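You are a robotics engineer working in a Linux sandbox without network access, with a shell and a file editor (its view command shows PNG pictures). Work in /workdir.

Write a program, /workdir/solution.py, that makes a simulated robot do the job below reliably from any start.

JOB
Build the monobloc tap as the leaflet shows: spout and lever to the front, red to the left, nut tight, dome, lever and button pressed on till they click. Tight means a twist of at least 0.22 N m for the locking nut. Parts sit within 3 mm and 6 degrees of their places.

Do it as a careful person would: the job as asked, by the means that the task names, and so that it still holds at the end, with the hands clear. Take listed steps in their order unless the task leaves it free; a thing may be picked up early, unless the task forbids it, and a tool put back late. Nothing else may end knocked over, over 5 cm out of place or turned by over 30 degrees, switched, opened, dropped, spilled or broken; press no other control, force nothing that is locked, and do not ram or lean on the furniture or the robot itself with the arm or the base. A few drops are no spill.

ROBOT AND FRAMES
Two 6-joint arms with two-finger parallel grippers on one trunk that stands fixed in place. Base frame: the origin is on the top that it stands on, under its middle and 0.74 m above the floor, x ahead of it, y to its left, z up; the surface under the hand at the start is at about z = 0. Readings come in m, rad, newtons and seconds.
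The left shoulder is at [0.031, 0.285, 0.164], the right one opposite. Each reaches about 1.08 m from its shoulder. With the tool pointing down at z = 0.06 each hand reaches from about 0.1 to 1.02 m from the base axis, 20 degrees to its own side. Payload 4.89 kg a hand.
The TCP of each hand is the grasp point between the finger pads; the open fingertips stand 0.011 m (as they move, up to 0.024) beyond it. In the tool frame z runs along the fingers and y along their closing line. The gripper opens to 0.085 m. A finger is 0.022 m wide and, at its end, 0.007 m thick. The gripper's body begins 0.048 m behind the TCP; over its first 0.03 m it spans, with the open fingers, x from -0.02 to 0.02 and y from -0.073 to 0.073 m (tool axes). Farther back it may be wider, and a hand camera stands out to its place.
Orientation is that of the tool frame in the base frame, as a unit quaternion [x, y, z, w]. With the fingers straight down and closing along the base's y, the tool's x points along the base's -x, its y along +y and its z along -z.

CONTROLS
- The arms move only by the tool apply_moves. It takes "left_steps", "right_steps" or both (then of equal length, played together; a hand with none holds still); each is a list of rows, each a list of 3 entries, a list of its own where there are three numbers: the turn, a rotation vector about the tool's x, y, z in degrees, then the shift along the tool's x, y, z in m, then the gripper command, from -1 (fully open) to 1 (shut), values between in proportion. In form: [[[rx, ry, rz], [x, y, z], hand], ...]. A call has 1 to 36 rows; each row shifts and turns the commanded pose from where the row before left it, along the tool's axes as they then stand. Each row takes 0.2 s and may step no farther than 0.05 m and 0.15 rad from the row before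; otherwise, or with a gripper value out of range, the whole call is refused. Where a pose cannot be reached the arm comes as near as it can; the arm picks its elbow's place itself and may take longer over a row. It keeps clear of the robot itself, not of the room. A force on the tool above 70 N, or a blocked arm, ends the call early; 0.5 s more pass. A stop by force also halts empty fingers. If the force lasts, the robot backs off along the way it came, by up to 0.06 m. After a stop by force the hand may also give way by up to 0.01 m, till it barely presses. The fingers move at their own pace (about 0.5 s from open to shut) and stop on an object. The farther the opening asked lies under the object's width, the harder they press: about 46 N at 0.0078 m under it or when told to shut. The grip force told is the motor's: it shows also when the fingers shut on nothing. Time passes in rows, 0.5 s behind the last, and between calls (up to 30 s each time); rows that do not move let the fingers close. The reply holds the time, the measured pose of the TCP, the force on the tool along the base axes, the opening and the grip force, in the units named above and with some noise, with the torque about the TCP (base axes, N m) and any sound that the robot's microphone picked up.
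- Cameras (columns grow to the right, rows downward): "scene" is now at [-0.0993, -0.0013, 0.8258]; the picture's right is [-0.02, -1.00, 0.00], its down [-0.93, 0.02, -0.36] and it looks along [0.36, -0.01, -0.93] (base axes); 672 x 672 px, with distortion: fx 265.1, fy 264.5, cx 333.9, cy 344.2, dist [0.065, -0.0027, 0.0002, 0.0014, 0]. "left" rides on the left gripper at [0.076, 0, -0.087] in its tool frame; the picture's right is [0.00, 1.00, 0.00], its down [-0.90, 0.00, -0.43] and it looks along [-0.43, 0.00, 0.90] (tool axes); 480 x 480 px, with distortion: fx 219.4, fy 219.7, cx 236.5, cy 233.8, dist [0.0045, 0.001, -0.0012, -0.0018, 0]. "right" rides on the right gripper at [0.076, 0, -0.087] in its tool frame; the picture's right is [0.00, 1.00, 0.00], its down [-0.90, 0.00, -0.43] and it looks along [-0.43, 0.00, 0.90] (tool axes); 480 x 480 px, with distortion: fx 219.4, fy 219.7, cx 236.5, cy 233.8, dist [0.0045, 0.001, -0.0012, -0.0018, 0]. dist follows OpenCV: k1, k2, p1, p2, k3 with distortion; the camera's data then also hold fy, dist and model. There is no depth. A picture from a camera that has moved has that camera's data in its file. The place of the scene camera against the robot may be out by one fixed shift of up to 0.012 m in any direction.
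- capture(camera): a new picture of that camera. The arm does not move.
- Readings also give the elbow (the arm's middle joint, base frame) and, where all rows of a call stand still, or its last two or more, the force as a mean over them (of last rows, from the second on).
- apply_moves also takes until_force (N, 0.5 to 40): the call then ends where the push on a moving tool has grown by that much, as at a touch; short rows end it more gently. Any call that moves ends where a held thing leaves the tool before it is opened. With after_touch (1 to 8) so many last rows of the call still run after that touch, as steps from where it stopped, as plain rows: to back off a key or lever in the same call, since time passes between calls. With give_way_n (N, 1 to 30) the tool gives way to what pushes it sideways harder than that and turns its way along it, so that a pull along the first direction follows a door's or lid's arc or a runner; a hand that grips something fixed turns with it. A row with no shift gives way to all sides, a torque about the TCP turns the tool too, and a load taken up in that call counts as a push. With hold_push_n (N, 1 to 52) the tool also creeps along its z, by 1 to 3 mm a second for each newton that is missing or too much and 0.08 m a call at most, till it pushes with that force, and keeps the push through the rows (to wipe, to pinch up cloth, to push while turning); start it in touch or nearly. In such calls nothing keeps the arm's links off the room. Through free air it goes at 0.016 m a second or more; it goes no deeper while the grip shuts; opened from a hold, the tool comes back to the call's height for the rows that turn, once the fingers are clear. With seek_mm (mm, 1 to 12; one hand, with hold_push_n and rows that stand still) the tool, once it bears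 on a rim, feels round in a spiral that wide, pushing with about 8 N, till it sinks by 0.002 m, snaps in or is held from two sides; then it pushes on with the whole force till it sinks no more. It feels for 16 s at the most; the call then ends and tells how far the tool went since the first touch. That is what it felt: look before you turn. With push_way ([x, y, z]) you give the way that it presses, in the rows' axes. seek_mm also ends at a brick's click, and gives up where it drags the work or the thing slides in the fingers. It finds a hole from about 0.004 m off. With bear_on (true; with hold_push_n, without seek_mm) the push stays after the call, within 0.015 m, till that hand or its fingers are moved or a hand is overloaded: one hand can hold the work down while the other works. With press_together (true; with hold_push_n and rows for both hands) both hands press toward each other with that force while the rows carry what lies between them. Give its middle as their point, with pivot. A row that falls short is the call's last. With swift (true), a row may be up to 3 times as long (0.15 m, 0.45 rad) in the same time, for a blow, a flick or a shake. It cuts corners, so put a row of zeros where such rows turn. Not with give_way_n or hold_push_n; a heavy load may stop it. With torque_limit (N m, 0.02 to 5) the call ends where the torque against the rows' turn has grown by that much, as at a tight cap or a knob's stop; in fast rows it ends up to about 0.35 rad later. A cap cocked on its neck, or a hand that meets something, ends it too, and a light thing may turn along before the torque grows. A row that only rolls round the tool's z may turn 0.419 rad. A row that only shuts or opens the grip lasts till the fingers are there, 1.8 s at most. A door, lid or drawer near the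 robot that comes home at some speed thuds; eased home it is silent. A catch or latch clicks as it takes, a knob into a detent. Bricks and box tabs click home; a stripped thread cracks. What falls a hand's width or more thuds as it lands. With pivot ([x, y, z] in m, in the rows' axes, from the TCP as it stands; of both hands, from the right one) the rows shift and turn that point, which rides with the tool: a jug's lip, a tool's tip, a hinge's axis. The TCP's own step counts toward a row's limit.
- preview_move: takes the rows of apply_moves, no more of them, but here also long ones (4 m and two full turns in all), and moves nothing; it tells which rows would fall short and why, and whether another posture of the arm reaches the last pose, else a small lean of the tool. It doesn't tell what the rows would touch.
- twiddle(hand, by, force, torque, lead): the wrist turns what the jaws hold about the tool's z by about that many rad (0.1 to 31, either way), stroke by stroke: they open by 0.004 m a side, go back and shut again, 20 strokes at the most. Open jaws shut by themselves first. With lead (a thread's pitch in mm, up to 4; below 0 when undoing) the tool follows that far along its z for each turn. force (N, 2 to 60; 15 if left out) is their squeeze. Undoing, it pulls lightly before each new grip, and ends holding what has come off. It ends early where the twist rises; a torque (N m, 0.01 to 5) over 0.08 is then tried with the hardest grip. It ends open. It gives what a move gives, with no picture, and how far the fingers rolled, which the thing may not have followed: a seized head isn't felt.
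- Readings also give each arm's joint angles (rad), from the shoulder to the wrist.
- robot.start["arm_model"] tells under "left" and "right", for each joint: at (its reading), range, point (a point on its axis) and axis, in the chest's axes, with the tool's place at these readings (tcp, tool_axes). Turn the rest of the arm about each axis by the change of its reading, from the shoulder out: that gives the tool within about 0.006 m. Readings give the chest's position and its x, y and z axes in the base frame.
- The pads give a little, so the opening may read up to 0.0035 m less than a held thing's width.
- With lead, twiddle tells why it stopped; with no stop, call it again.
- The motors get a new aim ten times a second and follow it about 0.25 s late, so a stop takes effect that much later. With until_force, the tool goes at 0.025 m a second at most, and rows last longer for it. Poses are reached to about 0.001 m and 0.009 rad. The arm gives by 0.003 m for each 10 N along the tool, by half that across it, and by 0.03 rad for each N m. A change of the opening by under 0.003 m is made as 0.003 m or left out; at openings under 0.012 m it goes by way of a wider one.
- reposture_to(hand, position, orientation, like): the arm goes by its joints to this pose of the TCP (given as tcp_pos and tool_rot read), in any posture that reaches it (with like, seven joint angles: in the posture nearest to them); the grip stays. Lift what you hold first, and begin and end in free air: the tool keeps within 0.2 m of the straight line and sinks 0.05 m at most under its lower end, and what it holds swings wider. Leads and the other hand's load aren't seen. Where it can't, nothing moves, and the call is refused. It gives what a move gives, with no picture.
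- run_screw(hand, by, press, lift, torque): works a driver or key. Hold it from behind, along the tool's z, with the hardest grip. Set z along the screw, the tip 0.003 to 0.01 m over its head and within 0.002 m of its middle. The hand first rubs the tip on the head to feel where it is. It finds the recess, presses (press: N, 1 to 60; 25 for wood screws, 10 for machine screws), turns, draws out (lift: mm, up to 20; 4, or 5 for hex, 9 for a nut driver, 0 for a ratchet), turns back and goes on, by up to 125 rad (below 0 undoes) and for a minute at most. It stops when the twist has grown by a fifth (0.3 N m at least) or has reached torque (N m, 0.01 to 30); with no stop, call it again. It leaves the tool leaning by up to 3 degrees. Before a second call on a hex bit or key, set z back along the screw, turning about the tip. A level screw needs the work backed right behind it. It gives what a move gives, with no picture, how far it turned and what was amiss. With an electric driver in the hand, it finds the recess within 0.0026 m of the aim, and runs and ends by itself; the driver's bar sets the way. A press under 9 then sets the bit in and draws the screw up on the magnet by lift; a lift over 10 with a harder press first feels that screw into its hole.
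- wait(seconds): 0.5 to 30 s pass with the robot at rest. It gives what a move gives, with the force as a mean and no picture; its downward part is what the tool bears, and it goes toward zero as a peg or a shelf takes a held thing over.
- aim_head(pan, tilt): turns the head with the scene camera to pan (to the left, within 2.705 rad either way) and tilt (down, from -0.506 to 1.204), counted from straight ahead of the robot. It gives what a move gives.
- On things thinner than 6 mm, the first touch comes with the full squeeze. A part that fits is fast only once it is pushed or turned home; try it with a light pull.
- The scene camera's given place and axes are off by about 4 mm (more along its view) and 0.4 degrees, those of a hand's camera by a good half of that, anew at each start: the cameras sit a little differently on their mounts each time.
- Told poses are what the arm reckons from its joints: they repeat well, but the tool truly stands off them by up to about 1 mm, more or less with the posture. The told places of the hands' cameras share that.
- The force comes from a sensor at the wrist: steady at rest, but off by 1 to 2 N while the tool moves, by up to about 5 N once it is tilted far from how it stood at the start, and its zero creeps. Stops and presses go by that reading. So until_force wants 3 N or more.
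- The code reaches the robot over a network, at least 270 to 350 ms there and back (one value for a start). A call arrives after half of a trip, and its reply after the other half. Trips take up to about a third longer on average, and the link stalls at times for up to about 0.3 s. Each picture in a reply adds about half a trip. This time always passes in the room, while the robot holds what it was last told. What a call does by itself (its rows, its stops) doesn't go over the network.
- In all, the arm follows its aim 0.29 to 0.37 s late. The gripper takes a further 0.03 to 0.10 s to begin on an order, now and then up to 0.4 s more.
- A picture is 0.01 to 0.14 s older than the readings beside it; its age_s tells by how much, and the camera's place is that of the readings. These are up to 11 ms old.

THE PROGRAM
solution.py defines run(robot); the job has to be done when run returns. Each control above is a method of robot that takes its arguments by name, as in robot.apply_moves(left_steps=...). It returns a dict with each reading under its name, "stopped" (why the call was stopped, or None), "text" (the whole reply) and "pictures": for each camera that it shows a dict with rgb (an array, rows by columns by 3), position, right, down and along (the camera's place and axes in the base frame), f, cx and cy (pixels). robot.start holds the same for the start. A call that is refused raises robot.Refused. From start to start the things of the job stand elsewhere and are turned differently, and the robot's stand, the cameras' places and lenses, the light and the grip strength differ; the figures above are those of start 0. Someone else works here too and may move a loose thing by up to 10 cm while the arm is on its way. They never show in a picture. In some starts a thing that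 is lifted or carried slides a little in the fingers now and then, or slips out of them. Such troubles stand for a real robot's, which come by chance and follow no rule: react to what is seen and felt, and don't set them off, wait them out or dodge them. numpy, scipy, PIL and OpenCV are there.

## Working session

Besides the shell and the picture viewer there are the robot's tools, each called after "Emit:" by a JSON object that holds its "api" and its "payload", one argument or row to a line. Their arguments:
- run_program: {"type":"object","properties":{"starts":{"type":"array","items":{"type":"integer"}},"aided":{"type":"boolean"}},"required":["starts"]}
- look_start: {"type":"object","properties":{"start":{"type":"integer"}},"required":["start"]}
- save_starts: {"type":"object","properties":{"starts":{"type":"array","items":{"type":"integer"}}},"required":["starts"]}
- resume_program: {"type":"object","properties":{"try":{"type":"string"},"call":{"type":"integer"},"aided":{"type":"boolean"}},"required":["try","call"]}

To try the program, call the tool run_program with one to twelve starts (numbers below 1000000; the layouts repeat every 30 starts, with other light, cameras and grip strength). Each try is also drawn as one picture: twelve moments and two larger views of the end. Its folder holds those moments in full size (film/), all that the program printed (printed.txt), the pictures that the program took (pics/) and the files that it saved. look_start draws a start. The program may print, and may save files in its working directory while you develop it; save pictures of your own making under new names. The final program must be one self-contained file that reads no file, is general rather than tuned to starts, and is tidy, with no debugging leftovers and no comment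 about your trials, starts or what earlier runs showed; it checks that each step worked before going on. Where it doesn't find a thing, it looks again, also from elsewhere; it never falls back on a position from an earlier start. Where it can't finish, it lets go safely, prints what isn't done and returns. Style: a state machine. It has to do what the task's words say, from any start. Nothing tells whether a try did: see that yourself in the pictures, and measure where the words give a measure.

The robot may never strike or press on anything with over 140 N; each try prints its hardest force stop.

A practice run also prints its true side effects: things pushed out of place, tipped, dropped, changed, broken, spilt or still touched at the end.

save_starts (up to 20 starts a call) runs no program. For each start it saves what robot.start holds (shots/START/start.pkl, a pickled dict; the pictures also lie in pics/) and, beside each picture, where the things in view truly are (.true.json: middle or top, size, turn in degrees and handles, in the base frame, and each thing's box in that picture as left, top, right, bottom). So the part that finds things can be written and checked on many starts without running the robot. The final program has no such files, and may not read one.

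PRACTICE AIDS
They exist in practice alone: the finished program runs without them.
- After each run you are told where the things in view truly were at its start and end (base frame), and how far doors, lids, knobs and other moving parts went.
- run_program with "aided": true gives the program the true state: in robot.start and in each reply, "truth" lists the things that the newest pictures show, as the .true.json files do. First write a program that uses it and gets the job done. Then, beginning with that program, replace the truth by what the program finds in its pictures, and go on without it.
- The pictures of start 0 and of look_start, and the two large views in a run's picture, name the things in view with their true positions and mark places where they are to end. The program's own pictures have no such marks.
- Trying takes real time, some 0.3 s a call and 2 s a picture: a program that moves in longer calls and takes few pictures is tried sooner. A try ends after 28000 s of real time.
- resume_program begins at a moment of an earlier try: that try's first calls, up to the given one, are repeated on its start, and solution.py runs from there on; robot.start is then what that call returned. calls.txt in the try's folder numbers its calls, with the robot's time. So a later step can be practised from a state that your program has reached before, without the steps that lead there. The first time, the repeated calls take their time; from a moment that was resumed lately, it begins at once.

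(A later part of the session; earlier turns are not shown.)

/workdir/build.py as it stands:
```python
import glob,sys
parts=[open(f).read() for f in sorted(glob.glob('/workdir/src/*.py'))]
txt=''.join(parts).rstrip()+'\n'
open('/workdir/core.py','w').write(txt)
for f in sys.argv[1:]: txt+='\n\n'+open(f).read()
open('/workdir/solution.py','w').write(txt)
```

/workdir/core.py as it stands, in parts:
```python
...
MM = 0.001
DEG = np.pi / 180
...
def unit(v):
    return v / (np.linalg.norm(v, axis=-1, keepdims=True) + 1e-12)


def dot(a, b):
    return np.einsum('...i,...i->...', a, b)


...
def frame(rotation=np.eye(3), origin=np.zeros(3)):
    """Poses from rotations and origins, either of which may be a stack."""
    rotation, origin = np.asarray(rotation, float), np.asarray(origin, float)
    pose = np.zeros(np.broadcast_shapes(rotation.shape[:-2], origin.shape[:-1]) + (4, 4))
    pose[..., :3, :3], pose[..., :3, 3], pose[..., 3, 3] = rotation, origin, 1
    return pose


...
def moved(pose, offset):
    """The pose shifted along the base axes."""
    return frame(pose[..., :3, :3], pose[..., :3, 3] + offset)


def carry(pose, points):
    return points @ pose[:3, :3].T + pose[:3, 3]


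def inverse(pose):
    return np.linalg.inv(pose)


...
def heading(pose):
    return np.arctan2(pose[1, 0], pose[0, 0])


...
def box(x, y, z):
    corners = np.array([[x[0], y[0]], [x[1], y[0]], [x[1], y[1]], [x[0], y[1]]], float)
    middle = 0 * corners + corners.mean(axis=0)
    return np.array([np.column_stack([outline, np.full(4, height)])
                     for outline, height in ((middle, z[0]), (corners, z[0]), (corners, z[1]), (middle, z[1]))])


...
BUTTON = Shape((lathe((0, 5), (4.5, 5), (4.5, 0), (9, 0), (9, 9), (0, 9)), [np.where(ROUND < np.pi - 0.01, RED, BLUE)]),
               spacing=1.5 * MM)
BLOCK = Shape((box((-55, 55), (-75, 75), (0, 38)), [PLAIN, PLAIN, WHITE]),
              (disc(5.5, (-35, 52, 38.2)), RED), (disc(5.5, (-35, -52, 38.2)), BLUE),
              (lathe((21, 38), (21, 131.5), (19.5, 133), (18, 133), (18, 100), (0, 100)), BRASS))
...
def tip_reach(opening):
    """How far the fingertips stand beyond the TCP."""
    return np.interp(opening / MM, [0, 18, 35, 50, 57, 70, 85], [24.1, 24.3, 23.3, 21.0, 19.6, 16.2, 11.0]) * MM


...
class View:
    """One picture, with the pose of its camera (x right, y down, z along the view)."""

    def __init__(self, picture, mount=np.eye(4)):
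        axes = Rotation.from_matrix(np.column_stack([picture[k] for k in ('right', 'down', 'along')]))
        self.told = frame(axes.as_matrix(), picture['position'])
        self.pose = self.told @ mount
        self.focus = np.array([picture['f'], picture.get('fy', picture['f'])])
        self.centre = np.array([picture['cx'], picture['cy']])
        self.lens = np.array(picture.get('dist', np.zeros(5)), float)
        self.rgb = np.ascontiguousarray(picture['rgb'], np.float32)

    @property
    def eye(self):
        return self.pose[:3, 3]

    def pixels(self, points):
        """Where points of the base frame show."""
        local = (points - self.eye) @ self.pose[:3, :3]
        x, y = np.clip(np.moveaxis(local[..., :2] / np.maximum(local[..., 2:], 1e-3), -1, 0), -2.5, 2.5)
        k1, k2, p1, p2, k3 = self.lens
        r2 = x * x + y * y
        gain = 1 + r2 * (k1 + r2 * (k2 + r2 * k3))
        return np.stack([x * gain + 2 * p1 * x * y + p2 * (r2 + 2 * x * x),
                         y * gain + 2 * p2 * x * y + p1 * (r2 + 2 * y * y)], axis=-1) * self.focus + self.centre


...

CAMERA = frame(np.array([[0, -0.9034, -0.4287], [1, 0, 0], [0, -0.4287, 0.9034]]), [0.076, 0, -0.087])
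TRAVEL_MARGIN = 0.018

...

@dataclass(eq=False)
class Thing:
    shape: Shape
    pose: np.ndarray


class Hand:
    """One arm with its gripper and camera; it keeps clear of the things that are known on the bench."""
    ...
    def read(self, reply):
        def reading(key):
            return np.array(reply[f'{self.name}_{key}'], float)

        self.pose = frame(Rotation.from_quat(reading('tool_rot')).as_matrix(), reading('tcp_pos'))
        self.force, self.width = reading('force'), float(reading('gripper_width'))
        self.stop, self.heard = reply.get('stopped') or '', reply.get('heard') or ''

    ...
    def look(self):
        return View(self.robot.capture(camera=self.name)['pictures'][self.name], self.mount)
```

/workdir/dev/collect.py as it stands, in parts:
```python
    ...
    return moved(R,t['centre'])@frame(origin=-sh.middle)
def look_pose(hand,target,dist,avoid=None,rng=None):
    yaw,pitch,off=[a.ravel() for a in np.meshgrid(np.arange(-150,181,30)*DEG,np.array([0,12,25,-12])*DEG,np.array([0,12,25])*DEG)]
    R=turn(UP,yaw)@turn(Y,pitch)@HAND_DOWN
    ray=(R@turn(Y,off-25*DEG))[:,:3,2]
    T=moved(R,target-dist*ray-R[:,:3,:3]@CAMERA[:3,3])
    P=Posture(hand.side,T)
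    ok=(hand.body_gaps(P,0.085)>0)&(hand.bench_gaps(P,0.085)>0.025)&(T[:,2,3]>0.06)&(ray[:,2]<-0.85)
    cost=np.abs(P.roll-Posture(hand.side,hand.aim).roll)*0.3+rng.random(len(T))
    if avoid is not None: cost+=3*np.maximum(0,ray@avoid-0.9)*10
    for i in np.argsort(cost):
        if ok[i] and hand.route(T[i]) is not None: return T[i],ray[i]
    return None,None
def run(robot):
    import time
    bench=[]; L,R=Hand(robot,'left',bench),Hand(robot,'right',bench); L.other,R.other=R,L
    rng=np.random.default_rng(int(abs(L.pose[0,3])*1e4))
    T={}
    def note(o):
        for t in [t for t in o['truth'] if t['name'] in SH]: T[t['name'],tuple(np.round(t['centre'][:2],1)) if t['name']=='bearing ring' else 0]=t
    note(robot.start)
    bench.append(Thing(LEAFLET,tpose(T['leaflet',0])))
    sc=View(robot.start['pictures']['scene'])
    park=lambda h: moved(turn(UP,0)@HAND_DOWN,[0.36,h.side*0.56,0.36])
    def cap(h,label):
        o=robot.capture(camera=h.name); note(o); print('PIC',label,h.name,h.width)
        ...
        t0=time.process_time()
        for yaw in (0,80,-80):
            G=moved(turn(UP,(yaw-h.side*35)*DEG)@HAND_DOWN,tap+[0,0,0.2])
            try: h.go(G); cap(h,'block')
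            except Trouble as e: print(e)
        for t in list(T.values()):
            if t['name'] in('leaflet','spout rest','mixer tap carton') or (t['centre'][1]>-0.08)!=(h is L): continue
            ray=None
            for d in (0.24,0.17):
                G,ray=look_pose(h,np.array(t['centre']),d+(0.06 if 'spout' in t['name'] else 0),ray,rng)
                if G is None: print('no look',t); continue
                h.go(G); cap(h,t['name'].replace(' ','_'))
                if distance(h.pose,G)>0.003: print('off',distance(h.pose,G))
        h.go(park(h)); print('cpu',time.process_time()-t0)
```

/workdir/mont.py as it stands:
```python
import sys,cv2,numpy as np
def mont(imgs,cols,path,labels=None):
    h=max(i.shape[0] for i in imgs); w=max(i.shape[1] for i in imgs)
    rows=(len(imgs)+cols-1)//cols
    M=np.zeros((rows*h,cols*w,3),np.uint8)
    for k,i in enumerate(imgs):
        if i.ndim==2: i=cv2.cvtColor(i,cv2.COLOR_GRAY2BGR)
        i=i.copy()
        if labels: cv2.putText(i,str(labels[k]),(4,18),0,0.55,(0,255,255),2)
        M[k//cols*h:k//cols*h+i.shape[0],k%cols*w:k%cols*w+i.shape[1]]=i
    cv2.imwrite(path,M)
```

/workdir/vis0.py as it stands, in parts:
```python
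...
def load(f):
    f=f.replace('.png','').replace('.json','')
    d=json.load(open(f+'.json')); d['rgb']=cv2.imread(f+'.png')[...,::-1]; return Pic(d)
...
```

View /workdir/v/a.png

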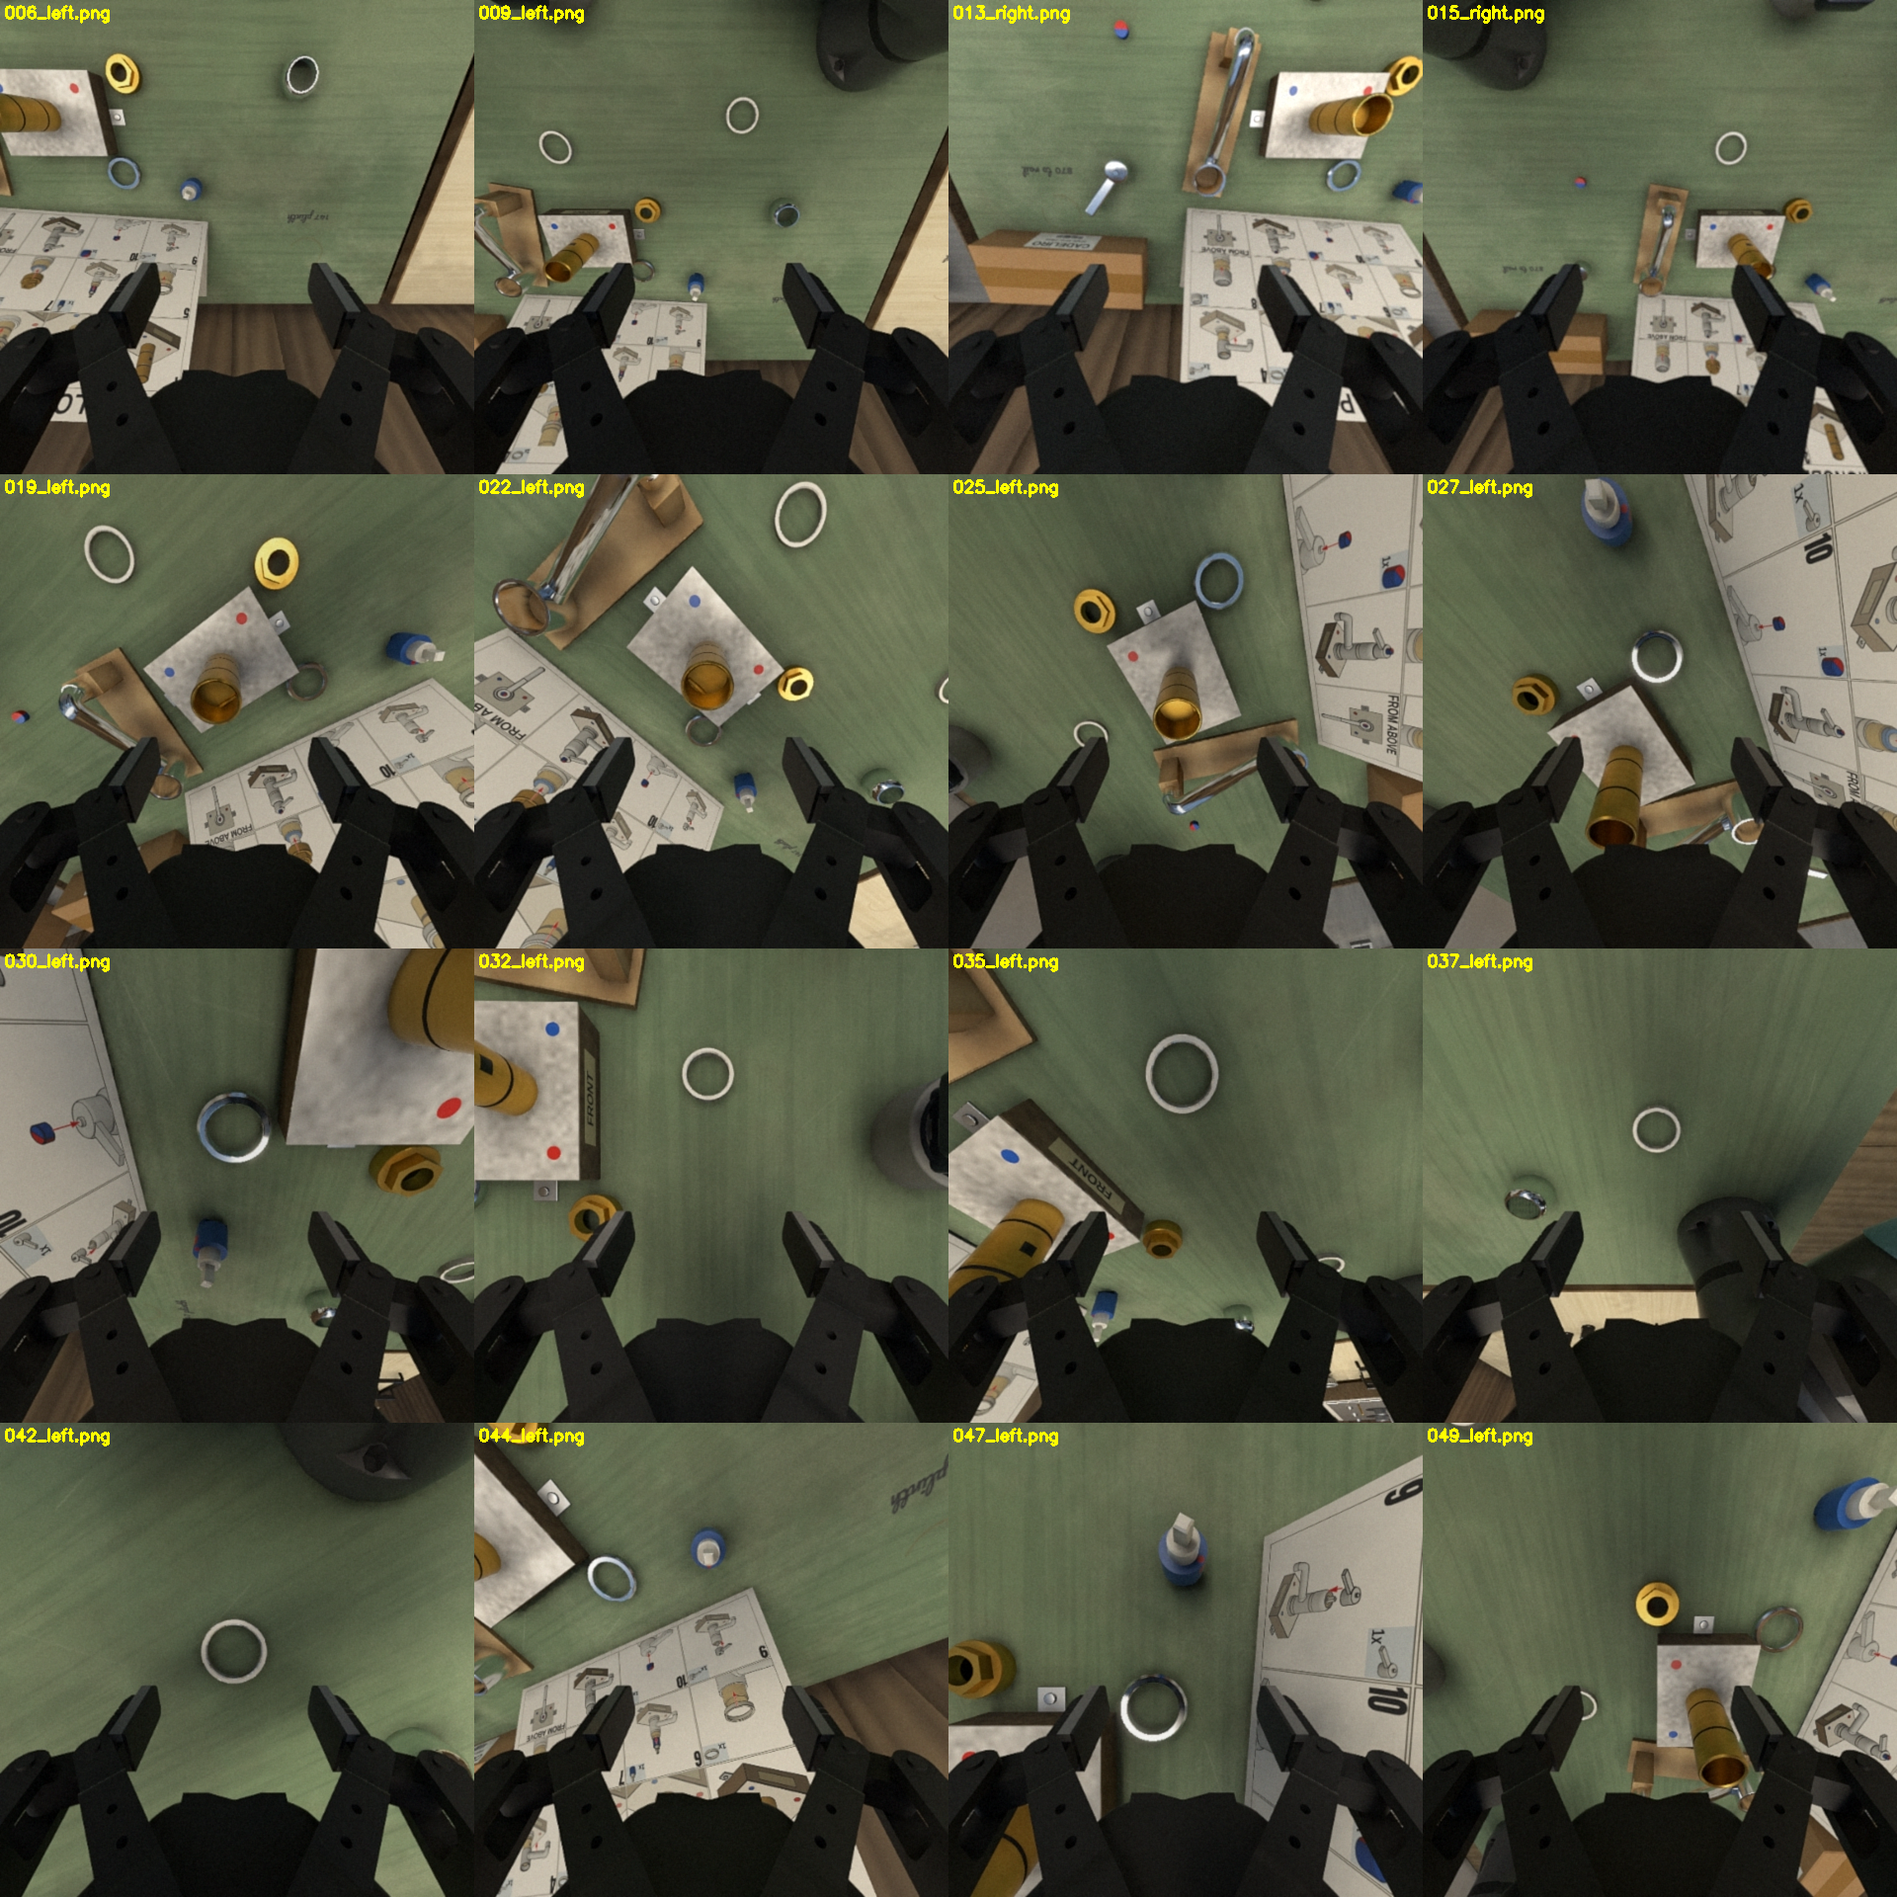

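```bash
cd /workdir && cat > src/30_view.py <<'E'
# ---------------------------------------------------------------- pictures

CAMERA = frame(np.array([[0, -0.9034, -0.4287], [1, 0, 0], [0, -0.4287, 0.9034]]), [0.076, 0, -0.087])
MAT_COLOUR = np.array([88.0, 106.0, 78.0])


@dataclass(eq=False)
class Thing:
    shape: Shape
    pose: np.ndarray

    @property
    def middle(self):
        return carry(self.pose, self.shape.middle)

    def hides(self, eye, points):
        local = inverse(self.pose)
        return self.shape.hides(carry(local, eye), carry(local, points))


def sample(image, pixels, interpolation=cv2.INTER_LINEAR):
    """The values of an image at a stack of (column, row) places; zero outside it."""
    grid = pixels.reshape(len(pixels), -1, 2).astype(np.float32)
    return cv2.remap(image, grid, None, interpolation).reshape(pixels.shape[:-1] + image.shape[2:])


class View:
    """One picture, with the pose of its camera (x right, y down, z along the view)."""

    def __init__(self, picture, mount=np.eye(4), opening=None):
        axes = Rotation.from_matrix(np.column_stack([picture[k] for k in ('right', 'down', 'along')]))
        self.told = frame(axes.as_matrix(), picture['position'])
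        self.pose = self.told @ mount
        self.focus = np.array([picture['f'], picture.get('fy', picture['f'])])
        self.centre = np.array([picture['cx'], picture['cy']])
        self.lens = np.array(picture.get('dist', np.zeros(5)), float)
        self.rgb = cv2.GaussianBlur(np.asarray(picture['rgb'], np.float32), (0, 0), 0.5)
        self.clear = np.pad(np.ones(np.subtract(self.rgb.shape[:2], 6), np.float32), 3)
        if opening is not None:
            self.blank_fingers(opening)
        red, green, blue = np.moveaxis(self.rgb, -1, 0)
        mat = (green > 1.03 * red) & (green > 1.12 * blue) & (green > 40) & (self.clear > 0)
        self.mat_colour = np.median(self.rgb[mat], axis=0) if mat.sum() > 2000 else MAT_COLOUR
        self.rgb = self.rgb * (MAT_COLOUR / self.mat_colour).astype(np.float32)
        self.slopes = [cv2.Scharr(self.rgb, -1, *axis, scale=1 / 32) for axis in ((1, 0), (0, 1))]

    @property
    def eye(self):
        return self.pose[:3, 3]

    @property
    def tool(self):
        return self.told @ inverse(CAMERA)

    def pixels(self, points):
        """Where points of the base frame show."""
        local = (points - self.eye) @ self.pose[:3, :3]
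        x, y = np.clip(np.moveaxis(local[..., :2] / np.maximum(local[..., 2:], 1e-3), -1, 0), -2.5, 2.5)
        k1, k2, p1, p2, k3 = self.lens
        r2 = x * x + y * y
        gain = 1 + r2 * (k1 + r2 * (k2 + r2 * k3))
        return np.stack([x * gain + 2 * p1 * x * y + p2 * (r2 + 2 * x * x),
                         y * gain + 2 * p2 * x * y + p1 * (r2 + 2 * y * y)], axis=-1) * self.focus + self.centre

    def blank_fingers(self, opening):
        """Marks the part of a hand camera's picture that the gripper covers."""
        tip, half = tip_reach(opening) / MM, opening / MM / 2
        for side in (-1, 1):
            for corners in (box((-11, 11), (half, half + 8), (tip - 38, tip)),
                            box((-15, 15), (half + 2, half + 28), (tip - 62, tip - 27)),
                            box((-19, 19), (min(half, 12), half + 45), (-60, tip - 52)),
                            box((-37, 37), (0, 90), (-80, -48))):
                outline = self.pixels(carry(self.tool, corners.reshape(-1, 3) * [MM, side * MM, MM]))
                cv2.fillConvexPoly(self.clear, cv2.convexHull(outline.round().astype(np.int32)), 0)
        self.clear = cv2.erode(self.clear, np.ones((5, 5), np.uint8))

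    def across(self, points, directions):
        """Pixels of edge points, and the picture's directions square to the edges."""
        pixels = self.pixels(points)
        along = unit((self.pixels(points + directions * 0.1 * MM) - pixels) / MM)
        return pixels, along[..., ::-1] * [1, -1]

    def edginess(self, pixels, normals, interpolation=cv2.INTER_LINEAR):
        """The contrast of the picture's edges that run square to the given normals."""
        dx, dy = (sample(slope, pixels, interpolation) for slope in self.slopes)
        nx, ny = normals[..., :1].astype(np.float32), normals[..., 1:].astype(np.float32)
        square, along = dx * nx + dy * ny, dx * ny - dy * nx
        return np.maximum(np.sqrt(dot(square, square)) - np.sqrt(dot(along, along)), 0)

    def outline(self, thing, others=()):
        """The edges of a thing that this picture shows: points and directions in the thing's frame, and lengths."""
        points, directions, lengths = thing.shape.outline(carry(inverse(thing.pose), self.eye))
        places = carry(thing.pose, points)
        seen = sample(self.clear, self.pixels(places)) > 0.99
        for other in others:
            seen &= ~other.hides(self.eye, places)
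        return points[seen], directions[seen], lengths[seen]


def firmness(contrast):
    """Contrast on a scale from 0 (grain) to 1 (a plain edge)."""
    return contrast ** 2 / (contrast ** 2 + 7.0 ** 2)


class EdgeMatch:
    """The edges of a picture that lie near a thing's outline."""

    def __init__(self, view, thing, others, reach):
        self.view = view
        self.points, directions, self.lengths = view.outline(thing, others)
        if not len(self.points):
            return
        self.pixels, self.normals = view.across(carry(thing.pose, self.points), directions @ thing.pose[:3, :3].T)
        steps = np.arange(-reach - 0.5, reach + 0.6, 0.5)
        places = self.pixels[:, None] + steps[:, None] * self.normals[:, None]
        contrast = view.edginess(places, self.normals[:, None], cv2.INTER_CUBIC) * sample(view.clear, places)
        before, peak, after = contrast[:, :-2], contrast[:, 1:-1], contrast[:, 2:]
        self.strengths = np.where((peak > before) & (peak >= after), firmness(peak), 0)
        self.offsets = steps[1:-1] + np.clip(0.25 * (after - before) / np.maximum(2 * peak - before - after, 1e-6), -1, 1)

    def travel(self, pose):
        """How far the outline moves across itself, in pixels, if the thing takes another pose."""
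        return dot(self.view.pixels(carry(pose, self.points)) - self.pixels, self.normals)

    def pull(self, travel, spread):
        """For each point, how much it is drawn to the edges near it, and how far."""
        misses = self.offsets - travel[:, None]
        weights = self.strengths * np.exp(-0.5 * (misses / spread) ** 2)
        total = weights.sum(axis=1)
        return total / (total + 0.25), dot(weights, misses) / (total + 1e-9)

    def agreement(self):
        return (self.strengths * np.exp(-0.5 * (self.offsets / 0.9) ** 2)).max(axis=1)


def twist(values):
    """A small motion from a shift and a rotation vector."""
    return frame(Rotation.from_rotvec(values[3:]).as_matrix(), values[:3])


def fit(thing, views, leeway, others=(), reach=4.0, axes=np.eye(3), mount_leeway=None):
    """Draws a thing's outline onto the edges of some pictures and returns it there.

    leeway tells how far off its pose may be, as shifts along and turns about the given axes. With mount_leeway
    the camera's seat on the hand is fitted too, and the views are corrected by it.
    """
    scales = np.concatenate([leeway, np.zeros(6) if mount_leeway is None else mount_leeway])
    free = np.flatnonzero(scales)
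    pivot, cameras = frame(axes, thing.middle), [view.pose for view in views]

    def placed(values):
        full = np.zeros(12)
        full[free] = values * scales[free]
        for view, camera in zip(views, cameras):
            view.pose = camera @ twist(full[6:])
        return pivot @ twist(full[:6]) @ inverse(pivot) @ thing.pose

    values = np.zeros(len(free))
    for spreads in (reach * np.array([0.6, 0.5, 0.4, 0.3]), (1.2, 1.0, 0.9, 0.8), (0.8, 0.7, 0.6, 0.6)):
        current = Thing(thing.shape, placed(values))
        matches = [EdgeMatch(view, current, others, max(2.5 * spreads[0], 2.0)) for view in views]
        matches = [match for match in matches if len(match.points)]
        if not matches:
            break
        slopes = []
        for nudge in 0.01 * np.eye(len(free)):
            pose = placed(values + nudge)
            slopes.append([match.travel(pose) / 0.01 for match in matches])
        slopes, change = [np.column_stack(columns) for columns in zip(*slopes)], 0 * values
        for spread in np.repeat(spreads, 2):
            normal, drive = np.eye(len(free)), -(values + change)
            for match, slope in zip(matches, slopes):
                weights, misses = match.pull(slope @ change, spread)
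                weights = weights * match.lengths / (6 * MM) / spread ** 2
                normal, drive = normal + slope.T * weights @ slope, drive + slope.T @ (weights * misses)
            change = change + np.linalg.solve(normal, drive)
        values = values + change
    return Thing(thing.shape, placed(values))


def edge_score(thing, views, others=()):
    """The share of a thing's outline that lies on edges of the pictures."""
    matches = [match for match in (EdgeMatch(view, thing, others, 2.0) for view in views) if len(match.points)]
    return sum(match.agreement() @ match.lengths for match in matches) / (sum(m.lengths.sum() for m in matches) + 0.01)


E
python3 - <<'E'
s=open('/workdir/src/50_hand.py').read()
s=s.replace("""CAMERA = frame(np.array([[0, -0.9034, -0.4287], [1, 0, 0], [0, -0.4287, 0.9034]]), [0.076, 0, -0.087])
""","")
s=s.replace('''@dataclass(eq=False)
class Thing:
    shape: Shape
    pose: np.ndarray


''','')
s=s.replace("[self.name], self.mount)","[self.name], self.mount, self.width)")
open('/workdir/src/50_hand.py','w').write(s)
E
cat > dv.py <<'E'
import json,glob,os,pickle,time,sys
from core import *
from mont import mont
exec(open('/workdir/dev/collect.py').read().split('def look_pose')[0])
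def loadpic(f):
    f=f.replace('.png',''); d=json.load(open(f+'.json')); d['rgb']=cv2.imread(f+'.png')[...,::-1]; return d
def loadrun(run):
    """list of (label, cam, picture dict, width)"""
    fs=[f for f in sorted(glob.glob(run+'/pics/*.png')) if '/000_' not in f]
    src=run+'/log.txt' if os.path.exists(run+'/log.txt') else run+'/printed.txt'
    L=[l.split() for l in open(src) if l.startswith('PIC')]
    assert len(fs)==len(L),(len(fs),len(L))
    return [(l[1],l[2],loadpic(f),float(l[3]) if l[2]!='scene' else None) for f,l in zip(fs,L)]
def crop(v,thing,size=300,pad=1.25,draw=True,others=(),half=None):
    c=v.pixels(thing.middle); h=half or pad*thing.shape.radius/np.linalg.norm(thing.middle-v.eye)*v.focus[0]; k=size/2/h
    M=np.array([[k,0,size/2-k*c[0]],[0,k,size/2-k*c[1]]])
    im=cv2.warpAffine(np.clip(v.rgb*(0.6+0.4*v.clear[...,None])*1.15,0,255)[...,::-1].astype(np.uint8),M,(size,size),flags=cv2.INTER_CUBIC)
    if draw:
        p,_,_=v.outline(thing,others)
        if len(p):
            for q in v.pixels(carry(thing.pose,p))@M[:,:2].T+M[:,2]: cv2.circle(im,(int(q[0]*16),int(q[1]*16)),14,(255,0,255),-1,cv2.LINE_AA,4)
    return im
FLAT=np.array([0.01,0.01,0,0,0,0.1]); MOUNT=np.array([2*MM]*3+[0.25*DEG]*3)
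def calib(run,block=None):
    block=block or BLOCK
    P=loadrun(run); tap=np.array([float(x) for x in [l for l in open(run+'/printed.txt') if l.startswith('TAP')][0][4:].strip('[] \n').split()]); out={}
    for cam in('left','right'):
        V=[View(p,opening=w) for l,c,p,w in P if l=='block' and c==cam]
        b=Thing(block,frame(origin=tap))
        b=max([fit(Thing(block,moved(b.pose,[dx,dy,0])),V,FLAT,reach=10) for dx in(-.008,.008) for dy in (-.008,.008)],key=lambda t:edge_score(t,V))
        b=fit(b,V,FLAT,reach=5,mount_leeway=MOUNT); b=fit(b,V,FLAT,reach=2,mount_leeway=MOUNT)
        out[cam]=(inverse(V[0].told)@V[0].pose,b,V)
    return P,out
E
python3 build.py dev/collect.py && python3 - <<'E'
from dv import *
np.set_printoptions(precision=2,suppress=True,linewidth=200)
ims=[]
for run in sorted(glob.glob('runs/016*')):
    t=time.time();P,out=calib(run)
    for cam,(m,b,V) in out.items():
        print(run,cam,m[:3,3]/MM,Rotation.from_matrix(m[:3,:3]).as_rotvec()/DEG,b.pose[:3,3]/MM,round(heading(b.pose)/DEG,2),[round(edge_score(b,[v]),2) for v in V],round(time.time()-t,1))
    if run.endswith('start1'):
        ims+=[crop(v,b,500,1.0) for v in V]+[crop(v,b,500,half=240) for v in V[:1]]+[crop(v,Thing(BUTTON,moved(b.pose,[0,0,.11])),500,half=50,draw=False) for v in V[:2]]
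mont(ims,3,'v/a.png')
E
```

```text
runs/016_start0 left [ 0.11 -0.21  4.65] [ 0.58 -0.24 -0.09] [ 379.3  -134.94    0.  ] -0.0 [np.float64(0.69), np.float64(0.66), np.float64(0.69)] 1.0
runs/016_start0 right [-1.86  2.21  5.16] [ 0.67 -0.2  -0.05] [ 380.69 -134.87    0.  ] 0.08 [np.float64(0.72), np.float64(0.77), np.float64(0.69)] 1.0
runs/016_start1 left [-0.05  3.71 -1.09] [ 0.62 -0.06 -0.03] [380.12 -35.2    0.  ] -0.03 [np.float64(0.72), np.float64(0.74), np.float64(0.83)] 0.8
runs/016_start1 right [-0.27  2.64  0.8 ] [ 0.46 -0.06 -0.02] [379.63 -34.37   0.  ] -0.35 [np.float64(0.71), np.float64(0.74), np.float64(0.71)] 0.8
runs/016_start3 left [ 2.41  1.17 -0.01] [ 0.56  0.01 -0.05] [279.75  15.25   0.  ] 0.13 [np.float64(0.75), np.float64(0.72), np.float64(0.77)] 0.9
runs/016_start3 right [-0.36  0.52 -3.41] [0.52 0.07 0.05] [279.9   16.08   0.  ] -0.03 [np.float64(0.73), np.float64(0.76), np.float64(0.76)] 0.9
```

View /workdir/v/a.png

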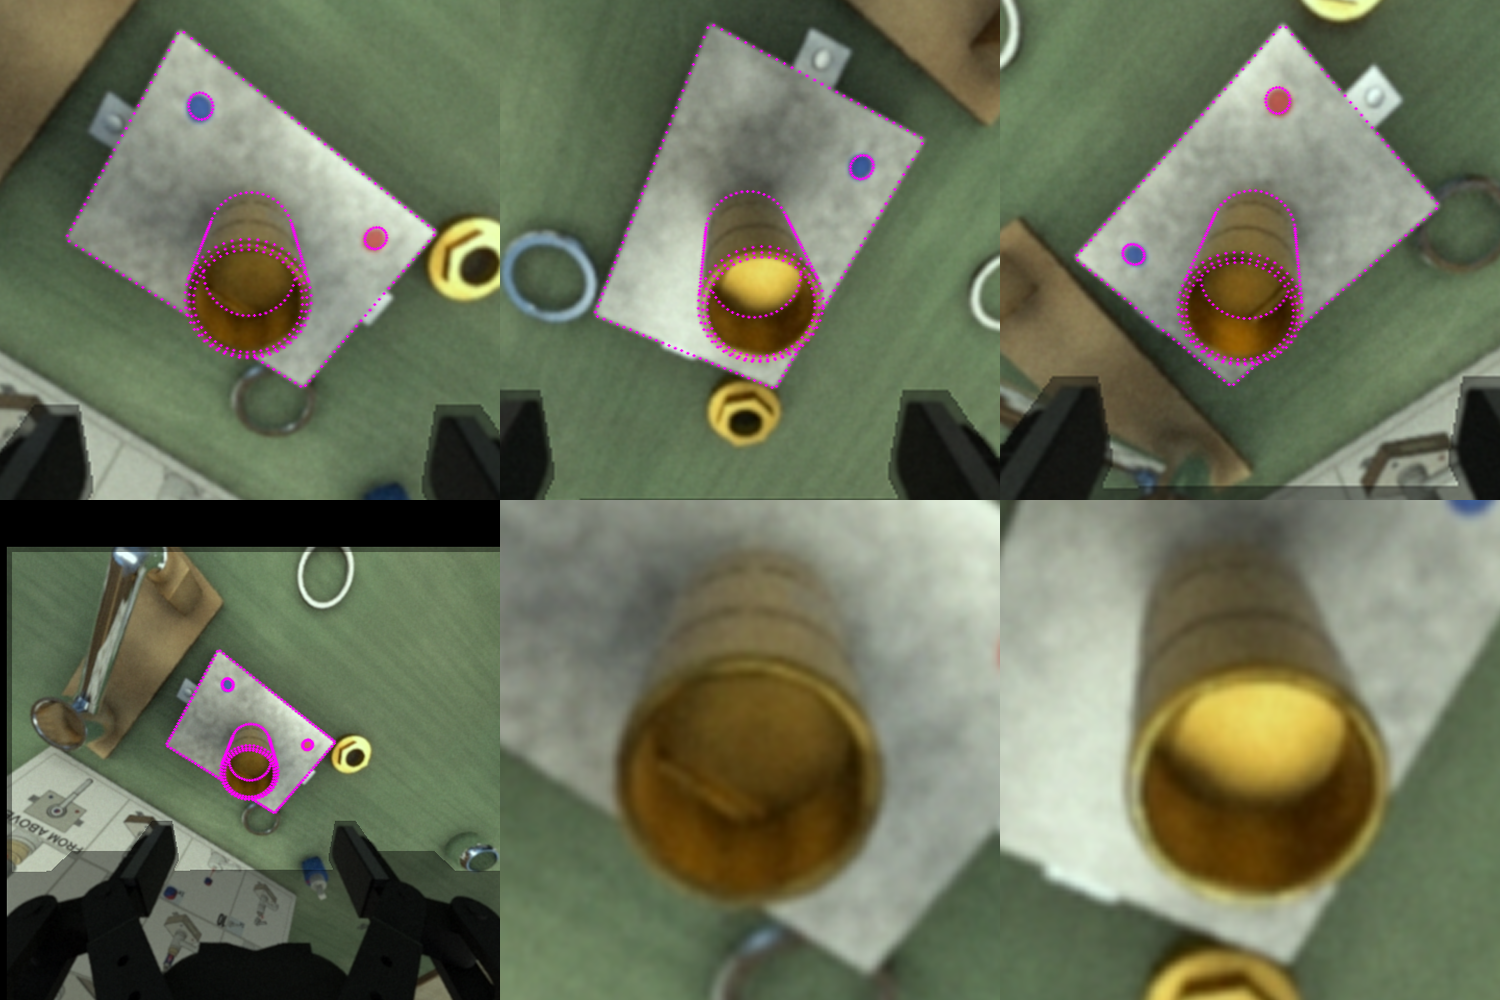

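```bash
cd /workdir && python3 - <<'E'
s=open('/workdir/src/30_view.py').read()
s=s.replace("""                            box((-15, 15), (half + 2, half + 28), (tip - 62, tip - 27)),
                            box((-19, 19), (min(half, 12), half + 45), (-60, tip - 52)),
                            box((-37, 37), (0, 90), (-80, -48))):""","""                            box((-14, 14), (half + 3, half + 24), (tip - 60, tip - 36)),
                            box((-19, 19), (half / 2 + 8, half + 32), (-80, tip - 52)),
                            box((-20, 20), (0, 90), (-80, -50))):""")
open('/workdir/src/30_view.py','w').write(s)
s=open('/workdir/dev/collect.py').read()
s=s.replace("def run(robot):\n","def run(robot):\n    import builtins\n    logf=open('log.txt','w')\n    def print(*a): builtins.print(*a,file=logf,flush=True)\n")
s=s.replace("for d in (0.24,0.17):","for d in (0.24,0.17,0.15):")
open('/workdir/dev/collect.py','w').write(s)
s=open('/workdir/dv.py').read()
s=s.replace("open(run+'/printed.txt') if l.startswith('TAP')","open(run+'/log.txt' if os.path.exists(run+'/log.txt') else run+'/printed.txt') if l.startswith('TAP')")
open('/workdir/dv.py','w').write(s)
E
python3 build.py dev/collect.py
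```

```text
(no output)
```

Emit:
{"api": "run_program", "payload": {
  "starts": [5,10,12,15,18,21,27,29],
  "aided": true
}}

```text
start 5: the program ran to its end; ended at 144 s after 83 calls; force stops 0; side effects: none; picture: runs/017_start5/film.png
truly, at the start (base frame, m): chrome base ring middle [0.332, 0.186, 0.005], turned -4.0 degrees; bearing ring middle [0.52, 0.217, 0.004], turned -161.0 degrees; bearing ring middle [0.177, 0.057, 0.004], turned 174.0 degrees; swivel spout middle [0.4, -0.241, 0.028], turned -49.0 degrees; tap cartridge middle [0.153, 0.178, 0.033], turned 152.0 degrees; locking nut middle [0.407, 0.246, 0.013], turned -84.0 degrees; chrome dome middle [0.395, 0.349, 0.018], turned 47.0 degrees; tap lever middle [0.446, -0.409, 0.018], turned -64.0 degrees; red and blue button middle [0.512, -0.324, 0.005], turned 72.0 degrees; leaflet middle [0.664, -0.035, 0.133], turned -90.0 degrees; spout rest middle [0.395, -0.249, 0.031], turned -89.0 degrees
truly, at the end (base frame, m): chrome base ring middle [0.332, 0.186, 0.005], turned -4.0 degrees; bearing ring middle [0.52, 0.217, 0.004], turned -161.0 degrees; bearing ring middle [0.177, 0.057, 0.004], turned 174.0 degrees; swivel spout middle [0.4, -0.241, 0.028], turned -49.0 degrees; tap cartridge middle [0.153, 0.178, 0.033], turned 152.0 degrees; locking nut middle [0.407, 0.246, 0.013], turned -84.0 degrees; chrome dome middle [0.395, 0.349, 0.018], turned 47.0 degrees; tap lever middle [0.446, -0.409, 0.018], turned -64.0 degrees; red and blue button middle [0.512, -0.324, 0.005], turned 72.0 degrees; mixer tap carton middle [0.655, -0.465, 0.035], turned -93.0 degrees

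start 10: the program ran to its end; ended at 137 s after 89 calls; force stops 0; side effects: none; picture: runs/017_start10/film.png
truly, at the start (base frame, m): chrome base ring middle [0.282, 0.087, 0.005], turned -151.0 degrees; bearing ring middle [0.243, 0.525, 0.004], turned 129.0 degrees; bearing ring middle [0.476, 0.249, 0.004], turned -128.0 degrees; swivel spout middle [0.334, -0.091, 0.056], turned -91.0 degrees; tap cartridge middle [0.186, 0.04, 0.033], turned 7.0 degrees; locking nut middle [0.379, 0.278, 0.013], turned -127.0 degrees; chrome dome middle [0.514, 0.335, 0.018], turned -93.0 degrees; tap lever middle [0.405, -0.18, 0.018], turned -97.0 degrees; red and blue button middle [0.443, -0.259, 0.005], turned -173.0 degrees; leaflet middle [0.658, 0.031, 0.133], turned -88.0 degrees; mixer tap carton middle [0.655, -0.365, 0.035], turned -93.0 degrees; spout rest middle [0.333, -0.091, 0.031], turned -91.0 degrees
truly, at the end (base frame, m): chrome base ring middle [0.282, 0.087, 0.005], turned -151.0 degrees; bearing ring middle [0.419, 0.235, 0.004], turned -129.0 degrees; swivel spout middle [0.334, -0.091, 0.056], turned -91.0 degrees; tap cartridge middle [0.186, 0.04, 0.033], turned 7.0 degrees; locking nut middle [0.379, 0.278, 0.013], turned -127.0 degrees; chrome dome middle [0.514, 0.335, 0.018], turned -93.0 degrees; tap lever middle [0.405, -0.18, 0.018], turned -97.0 degrees; red and blue button middle [0.443, -0.259, 0.005], turned -173.0 degrees; hood switch module middle [0.32, -0.829, 0.02], turned -88.0 degrees

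start 12: the program ran to its end; ended at 145 s after 96 calls; force stops 0; side effects: none; picture: runs/017_start12/film.png
truly, at the start (base frame, m): bearing ring middle [0.082, -0.099, 0.004], turned -146.0 degrees; bearing ring middle [0.365, 0.129, 0.004], turned 33.0 degrees; swivel spout middle [0.26, -0.2, 0.056], turned -101.0 degrees; tap cartridge middle [0.202, 0.0, 0.033], turned -112.0 degrees; locking nut middle [0.284, 0.105, 0.013], turned -90.0 degrees; chrome dome middle [0.276, 0.368, 0.018], turned -113.0 degrees; tap lever middle [0.377, -0.338, 0.018], turned 7.0 degrees; red and blue button middle [0.26, -0.335, 0.005], turned -108.0 degrees; leaflet middle [0.555, 0.009, 0.133], turned -91.0 degrees
truly, at the end (base frame, m): chrome base ring middle [0.173, 0.344, 0.005], turned 8.0 degrees; bearing ring middle [0.082, -0.099, 0.004], turned -146.0 degrees; bearing ring middle [0.365, 0.129, 0.004], turned 33.0 degrees; swivel spout middle [0.26, -0.2, 0.056], turned -101.0 degrees; tap cartridge middle [0.202, 0.0, 0.033], turned -112.0 degrees; locking nut middle [0.284, 0.105, 0.013], turned -90.0 degrees; chrome dome middle [0.276, 0.368, 0.018], turned -113.0 degrees; tap lever middle [0.377, -0.338, 0.018], turned 7.0 degrees; red and blue button middle [0.26, -0.335, 0.005], turned -108.0 degrees; mixer tap carton middle [0.555, -0.465, 0.035], turned -93.0 degrees

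start 15: the program ran to its end; ended at 149 s after 98 calls; force stops 0; side effects: none; picture: runs/017_start15/film.png
truly, at the start (base frame, m): chrome base ring middle [0.25, 0.318, 0.005], turned 100.0 degrees; bearing ring middle [0.191, -0.069, 0.004], turned -11.0 degrees; bearing ring middle [0.212, 0.151, 0.004], turned 141.0 degrees; swivel spout middle [0.274, -0.247, 0.056], turned -129.0 degrees; tap cartridge middle [0.106, -0.058, 0.033], turned -96.0 degrees; locking nut middle [0.354, 0.181, 0.013], turned 126.0 degrees; chrome dome middle [0.474, 0.282, 0.018], turned 31.0 degrees; tap lever middle [0.331, -0.431, 0.018], turned -74.0 degrees; red and blue button middle [0.252, -0.366, 0.005], turned -54.0 degrees; leaflet middle [0.522, -0.112, 0.133], turned -92.0 degrees
truly, at the end (base frame, m): chrome base ring middle [0.25, 0.318, 0.005], turned 100.0 degrees; bearing ring middle [0.191, -0.069, 0.004], turned -11.0 degrees; bearing ring middle [0.212, 0.151, 0.004], turned 141.0 degrees; swivel spout middle [0.274, -0.247, 0.056], turned -129.0 degrees; tap cartridge middle [0.106, -0.058, 0.033], turned -96.0 degrees; locking nut middle [0.354, 0.181, 0.013], turned 126.0 degrees; chrome dome middle [0.474, 0.282, 0.018], turned 31.0 degrees; tap lever middle [0.337, -0.352, 0.018], turned -89.0 degrees; red and blue button middle [0.252, -0.366, 0.005], turned -54.0 degrees; mixer tap carton middle [0.555, -0.515, 0.035], turned -93.0 degrees

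start 18: the program ran to its end; ended at 150 s after 89 calls; force stops 0; side effects: none; picture: runs/017_start18/film.png
truly, at the start (base frame, m): chrome base ring middle [0.272, -0.161, 0.005], turned 1.0 degrees; bearing ring middle [0.299, -0.072, 0.004], turned -166.0 degrees; bearing ring middle [0.251, 0.299, 0.004], turned 62.0 degrees; swivel spout middle [0.354, -0.306, 0.056], turned -79.0 degrees; tap cartridge middle [0.222, 0.035, 0.033], turned 42.0 degrees; locking nut middle [0.381, 0.081, 0.013], turned 176.0 degrees; chrome dome middle [0.359, 0.162, 0.018], turned 80.0 degrees; tap lever middle [0.443, -0.486, 0.018], turned 151.0 degrees; red and blue button middle [0.211, -0.438, 0.005], turned 101.0 degrees; leaflet middle [0.607, -0.143, 0.133], turned -84.0 degrees; spout rest middle [0.353, -0.306, 0.031], turned -79.0 degrees; mixer tap carton middle [0.655, -0.565, 0.035], turned -93.0 degrees
truly, at the end (base frame, m): chrome base ring middle [0.272, -0.161, 0.005], turned 1.0 degrees; bearing ring middle [0.299, -0.072, 0.004], turned -166.0 degrees; bearing ring middle [0.251, 0.299, 0.004], turned 62.0 degrees; swivel spout middle [0.354, -0.306, 0.056], turned -79.0 degrees; tap cartridge middle [0.222, 0.035, 0.033], turned 42.0 degrees; locking nut middle [0.381, 0.081, 0.013], turned 176.0 degrees; chrome dome middle [0.359, 0.162, 0.018], turned 80.0 degrees; tap lever middle [0.443, -0.486, 0.018], turned 151.0 degrees; red and blue button middle [0.211, -0.438, 0.005], turned 101.0 degrees; spout rest middle [0.353, -0.306, 0.031], turned -79.0 degrees; mixer tap carton middle [0.655, -0.565, 0.035], turned -93.0 degrees

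start 21: the program ran to its end; ended at 149 s after 93 calls; force stops 0; side effects: none; picture: runs/017_start21/film.png
truly, at the start (base frame, m): chrome base ring middle [0.121, 0.231, 0.005], turned 31.0 degrees; bearing ring middle [0.174, -0.085, 0.004], turned -76.0 degrees; bearing ring middle [0.143, 0.023, 0.004], turned -157.0 degrees; swivel spout middle [0.285, -0.198, 0.056], turned -102.0 degrees; tap cartridge middle [0.237, 0.199, 0.033], turned 15.0 degrees; locking nut middle [0.324, 0.273, 0.013], turned -84.0 degrees; chrome dome middle [0.229, 0.344, 0.018], turned -179.0 degrees; tap lever middle [0.335, -0.349, 0.018], turned 88.0 degrees; red and blue button middle [0.194, -0.332, 0.005], turned -28.0 degrees; leaflet middle [0.528, 0.016, 0.133], turned -89.0 degrees
truly, at the end (base frame, m): chrome base ring middle [0.121, 0.231, 0.005], turned 31.0 degrees; bearing ring middle [0.174, -0.085, 0.004], turned -76.0 degrees; bearing ring middle [0.143, 0.023, 0.004], turned -157.0 degrees; swivel spout middle [0.285, -0.198, 0.056], turned -102.0 degrees; tap cartridge middle [0.237, 0.199, 0.033], turned 15.0 degrees; locking nut middle [0.324, 0.273, 0.013], turned -84.0 degrees; chrome dome middle [0.229, 0.344, 0.018], turned -179.0 degrees; tap lever middle [0.335, -0.349, 0.018], turned 88.0 degrees; red and blue button middle [0.194, -0.332, 0.005], turned -28.0 degrees; mixer tap carton middle [0.555, -0.465, 0.035], turned -93.0 degrees

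start 27: the program ran to its end; ended at 154 s after 102 calls; force stops 0; side effects: none; picture: runs/017_start27/film.png
truly, at the start (base frame, m): chrome base ring middle [0.157, -0.096, 0.005], turned 1.0 degrees; bearing ring middle [0.458, 0.047, 0.004], turned -3.0 degrees; bearing ring middle [0.135, 0.276, 0.004], turned 60.0 degrees; swivel spout middle [0.346, -0.297, 0.056], turned -111.0 degrees; tap cartridge middle [0.189, 0.147, 0.033], turned -78.0 degrees; locking nut middle [0.333, 0.106, 0.013], turned 103.0 degrees; chrome dome middle [0.36, 0.198, 0.018], turned 125.0 degrees; tap lever middle [0.525, -0.472, 0.018], turned -24.0 degrees; red and blue button middle [0.268, -0.448, 0.005], turned 150.0 degrees; leaflet middle [0.613, -0.174, 0.133], turned -91.0 degrees; spout rest middle [0.345, -0.297, 0.031], turned -111.0 degrees
truly, at the end (base frame, m): chrome base ring middle [0.157, -0.096, 0.005], turned 1.0 degrees; bearing ring middle [0.458, 0.047, 0.004], turned -3.0 degrees; bearing ring middle [0.135, 0.276, 0.004], turned 60.0 degrees; swivel spout middle [0.346, -0.297, 0.056], turned -111.0 degrees; tap cartridge middle [0.189, 0.147, 0.033], turned -78.0 degrees; locking nut middle [0.333, 0.106, 0.013], turned 103.0 degrees; chrome dome middle [0.438, 0.254, 0.018], turned 123.0 degrees; tap lever middle [0.525, -0.472, 0.018], turned -24.0 degrees; red and blue button middle [0.268, -0.448, 0.005], turned 150.0 degrees; mixer tap carton middle [0.655, -0.565, 0.035], turned -93.0 degrees; spout rest middle [0.345, -0.297, 0.031], turned -111.0 degrees

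start 29: the program ran to its end; ended at 162 s after 98 calls; force stops 0; side effects: none; picture: runs/017_start29/film.png
truly, at the start (base frame, m): chrome base ring middle [0.286, -0.029, 0.005], turned -113.0 degrees; bearing ring middle [0.482, 0.047, 0.004], turned 59.0 degrees; bearing ring middle [0.28, 0.306, 0.004], turned 69.0 degrees; swivel spout middle [0.416, -0.283, 0.056], turned -73.0 degrees; tap cartridge middle [0.253, -0.256, 0.033], turned -113.0 degrees; locking nut middle [0.297, 0.142, 0.013], turned 54.0 degrees; chrome dome middle [0.486, 0.176, 0.018], turned -130.0 degrees; tap lever middle [0.475, -0.45, 0.018], turned -124.0 degrees; red and blue button middle [0.243, -0.376, 0.005], turned -27.0 degrees; leaflet middle [0.656, -0.152, 0.133], turned -90.0 degrees; spout rest middle [0.416, -0.284, 0.031], turned -73.0 degrees; mixer tap carton middle [0.655, -0.565, 0.035], turned -93.0 degrees
truly, at the end (base frame, m): chrome base ring middle [0.286, -0.029, 0.005], turned -113.0 degrees; bearing ring middle [0.482, 0.047, 0.004], turned 59.0 degrees; bearing ring middle [0.28, 0.306, 0.004], turned 69.0 degrees; swivel spout middle [0.416, -0.283, 0.056], turned -73.0 degrees; tap cartridge middle [0.253, -0.256, 0.033], turned -113.0 degrees; locking nut middle [0.297, 0.142, 0.013], turned 54.0 degrees; chrome dome middle [0.486, 0.176, 0.018], turned -130.0 degrees; tap lever middle [0.475, -0.45, 0.018], turned -124.0 degrees; red and blue button middle [0.243, -0.376, 0.005], turned -27.0 degrees; mixer tap carton middle [0.655, -0.565, 0.035], turned -93.0 degrees; spout rest middle [0.416, -0.284, 0.031], turned -73.0 degrees
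```

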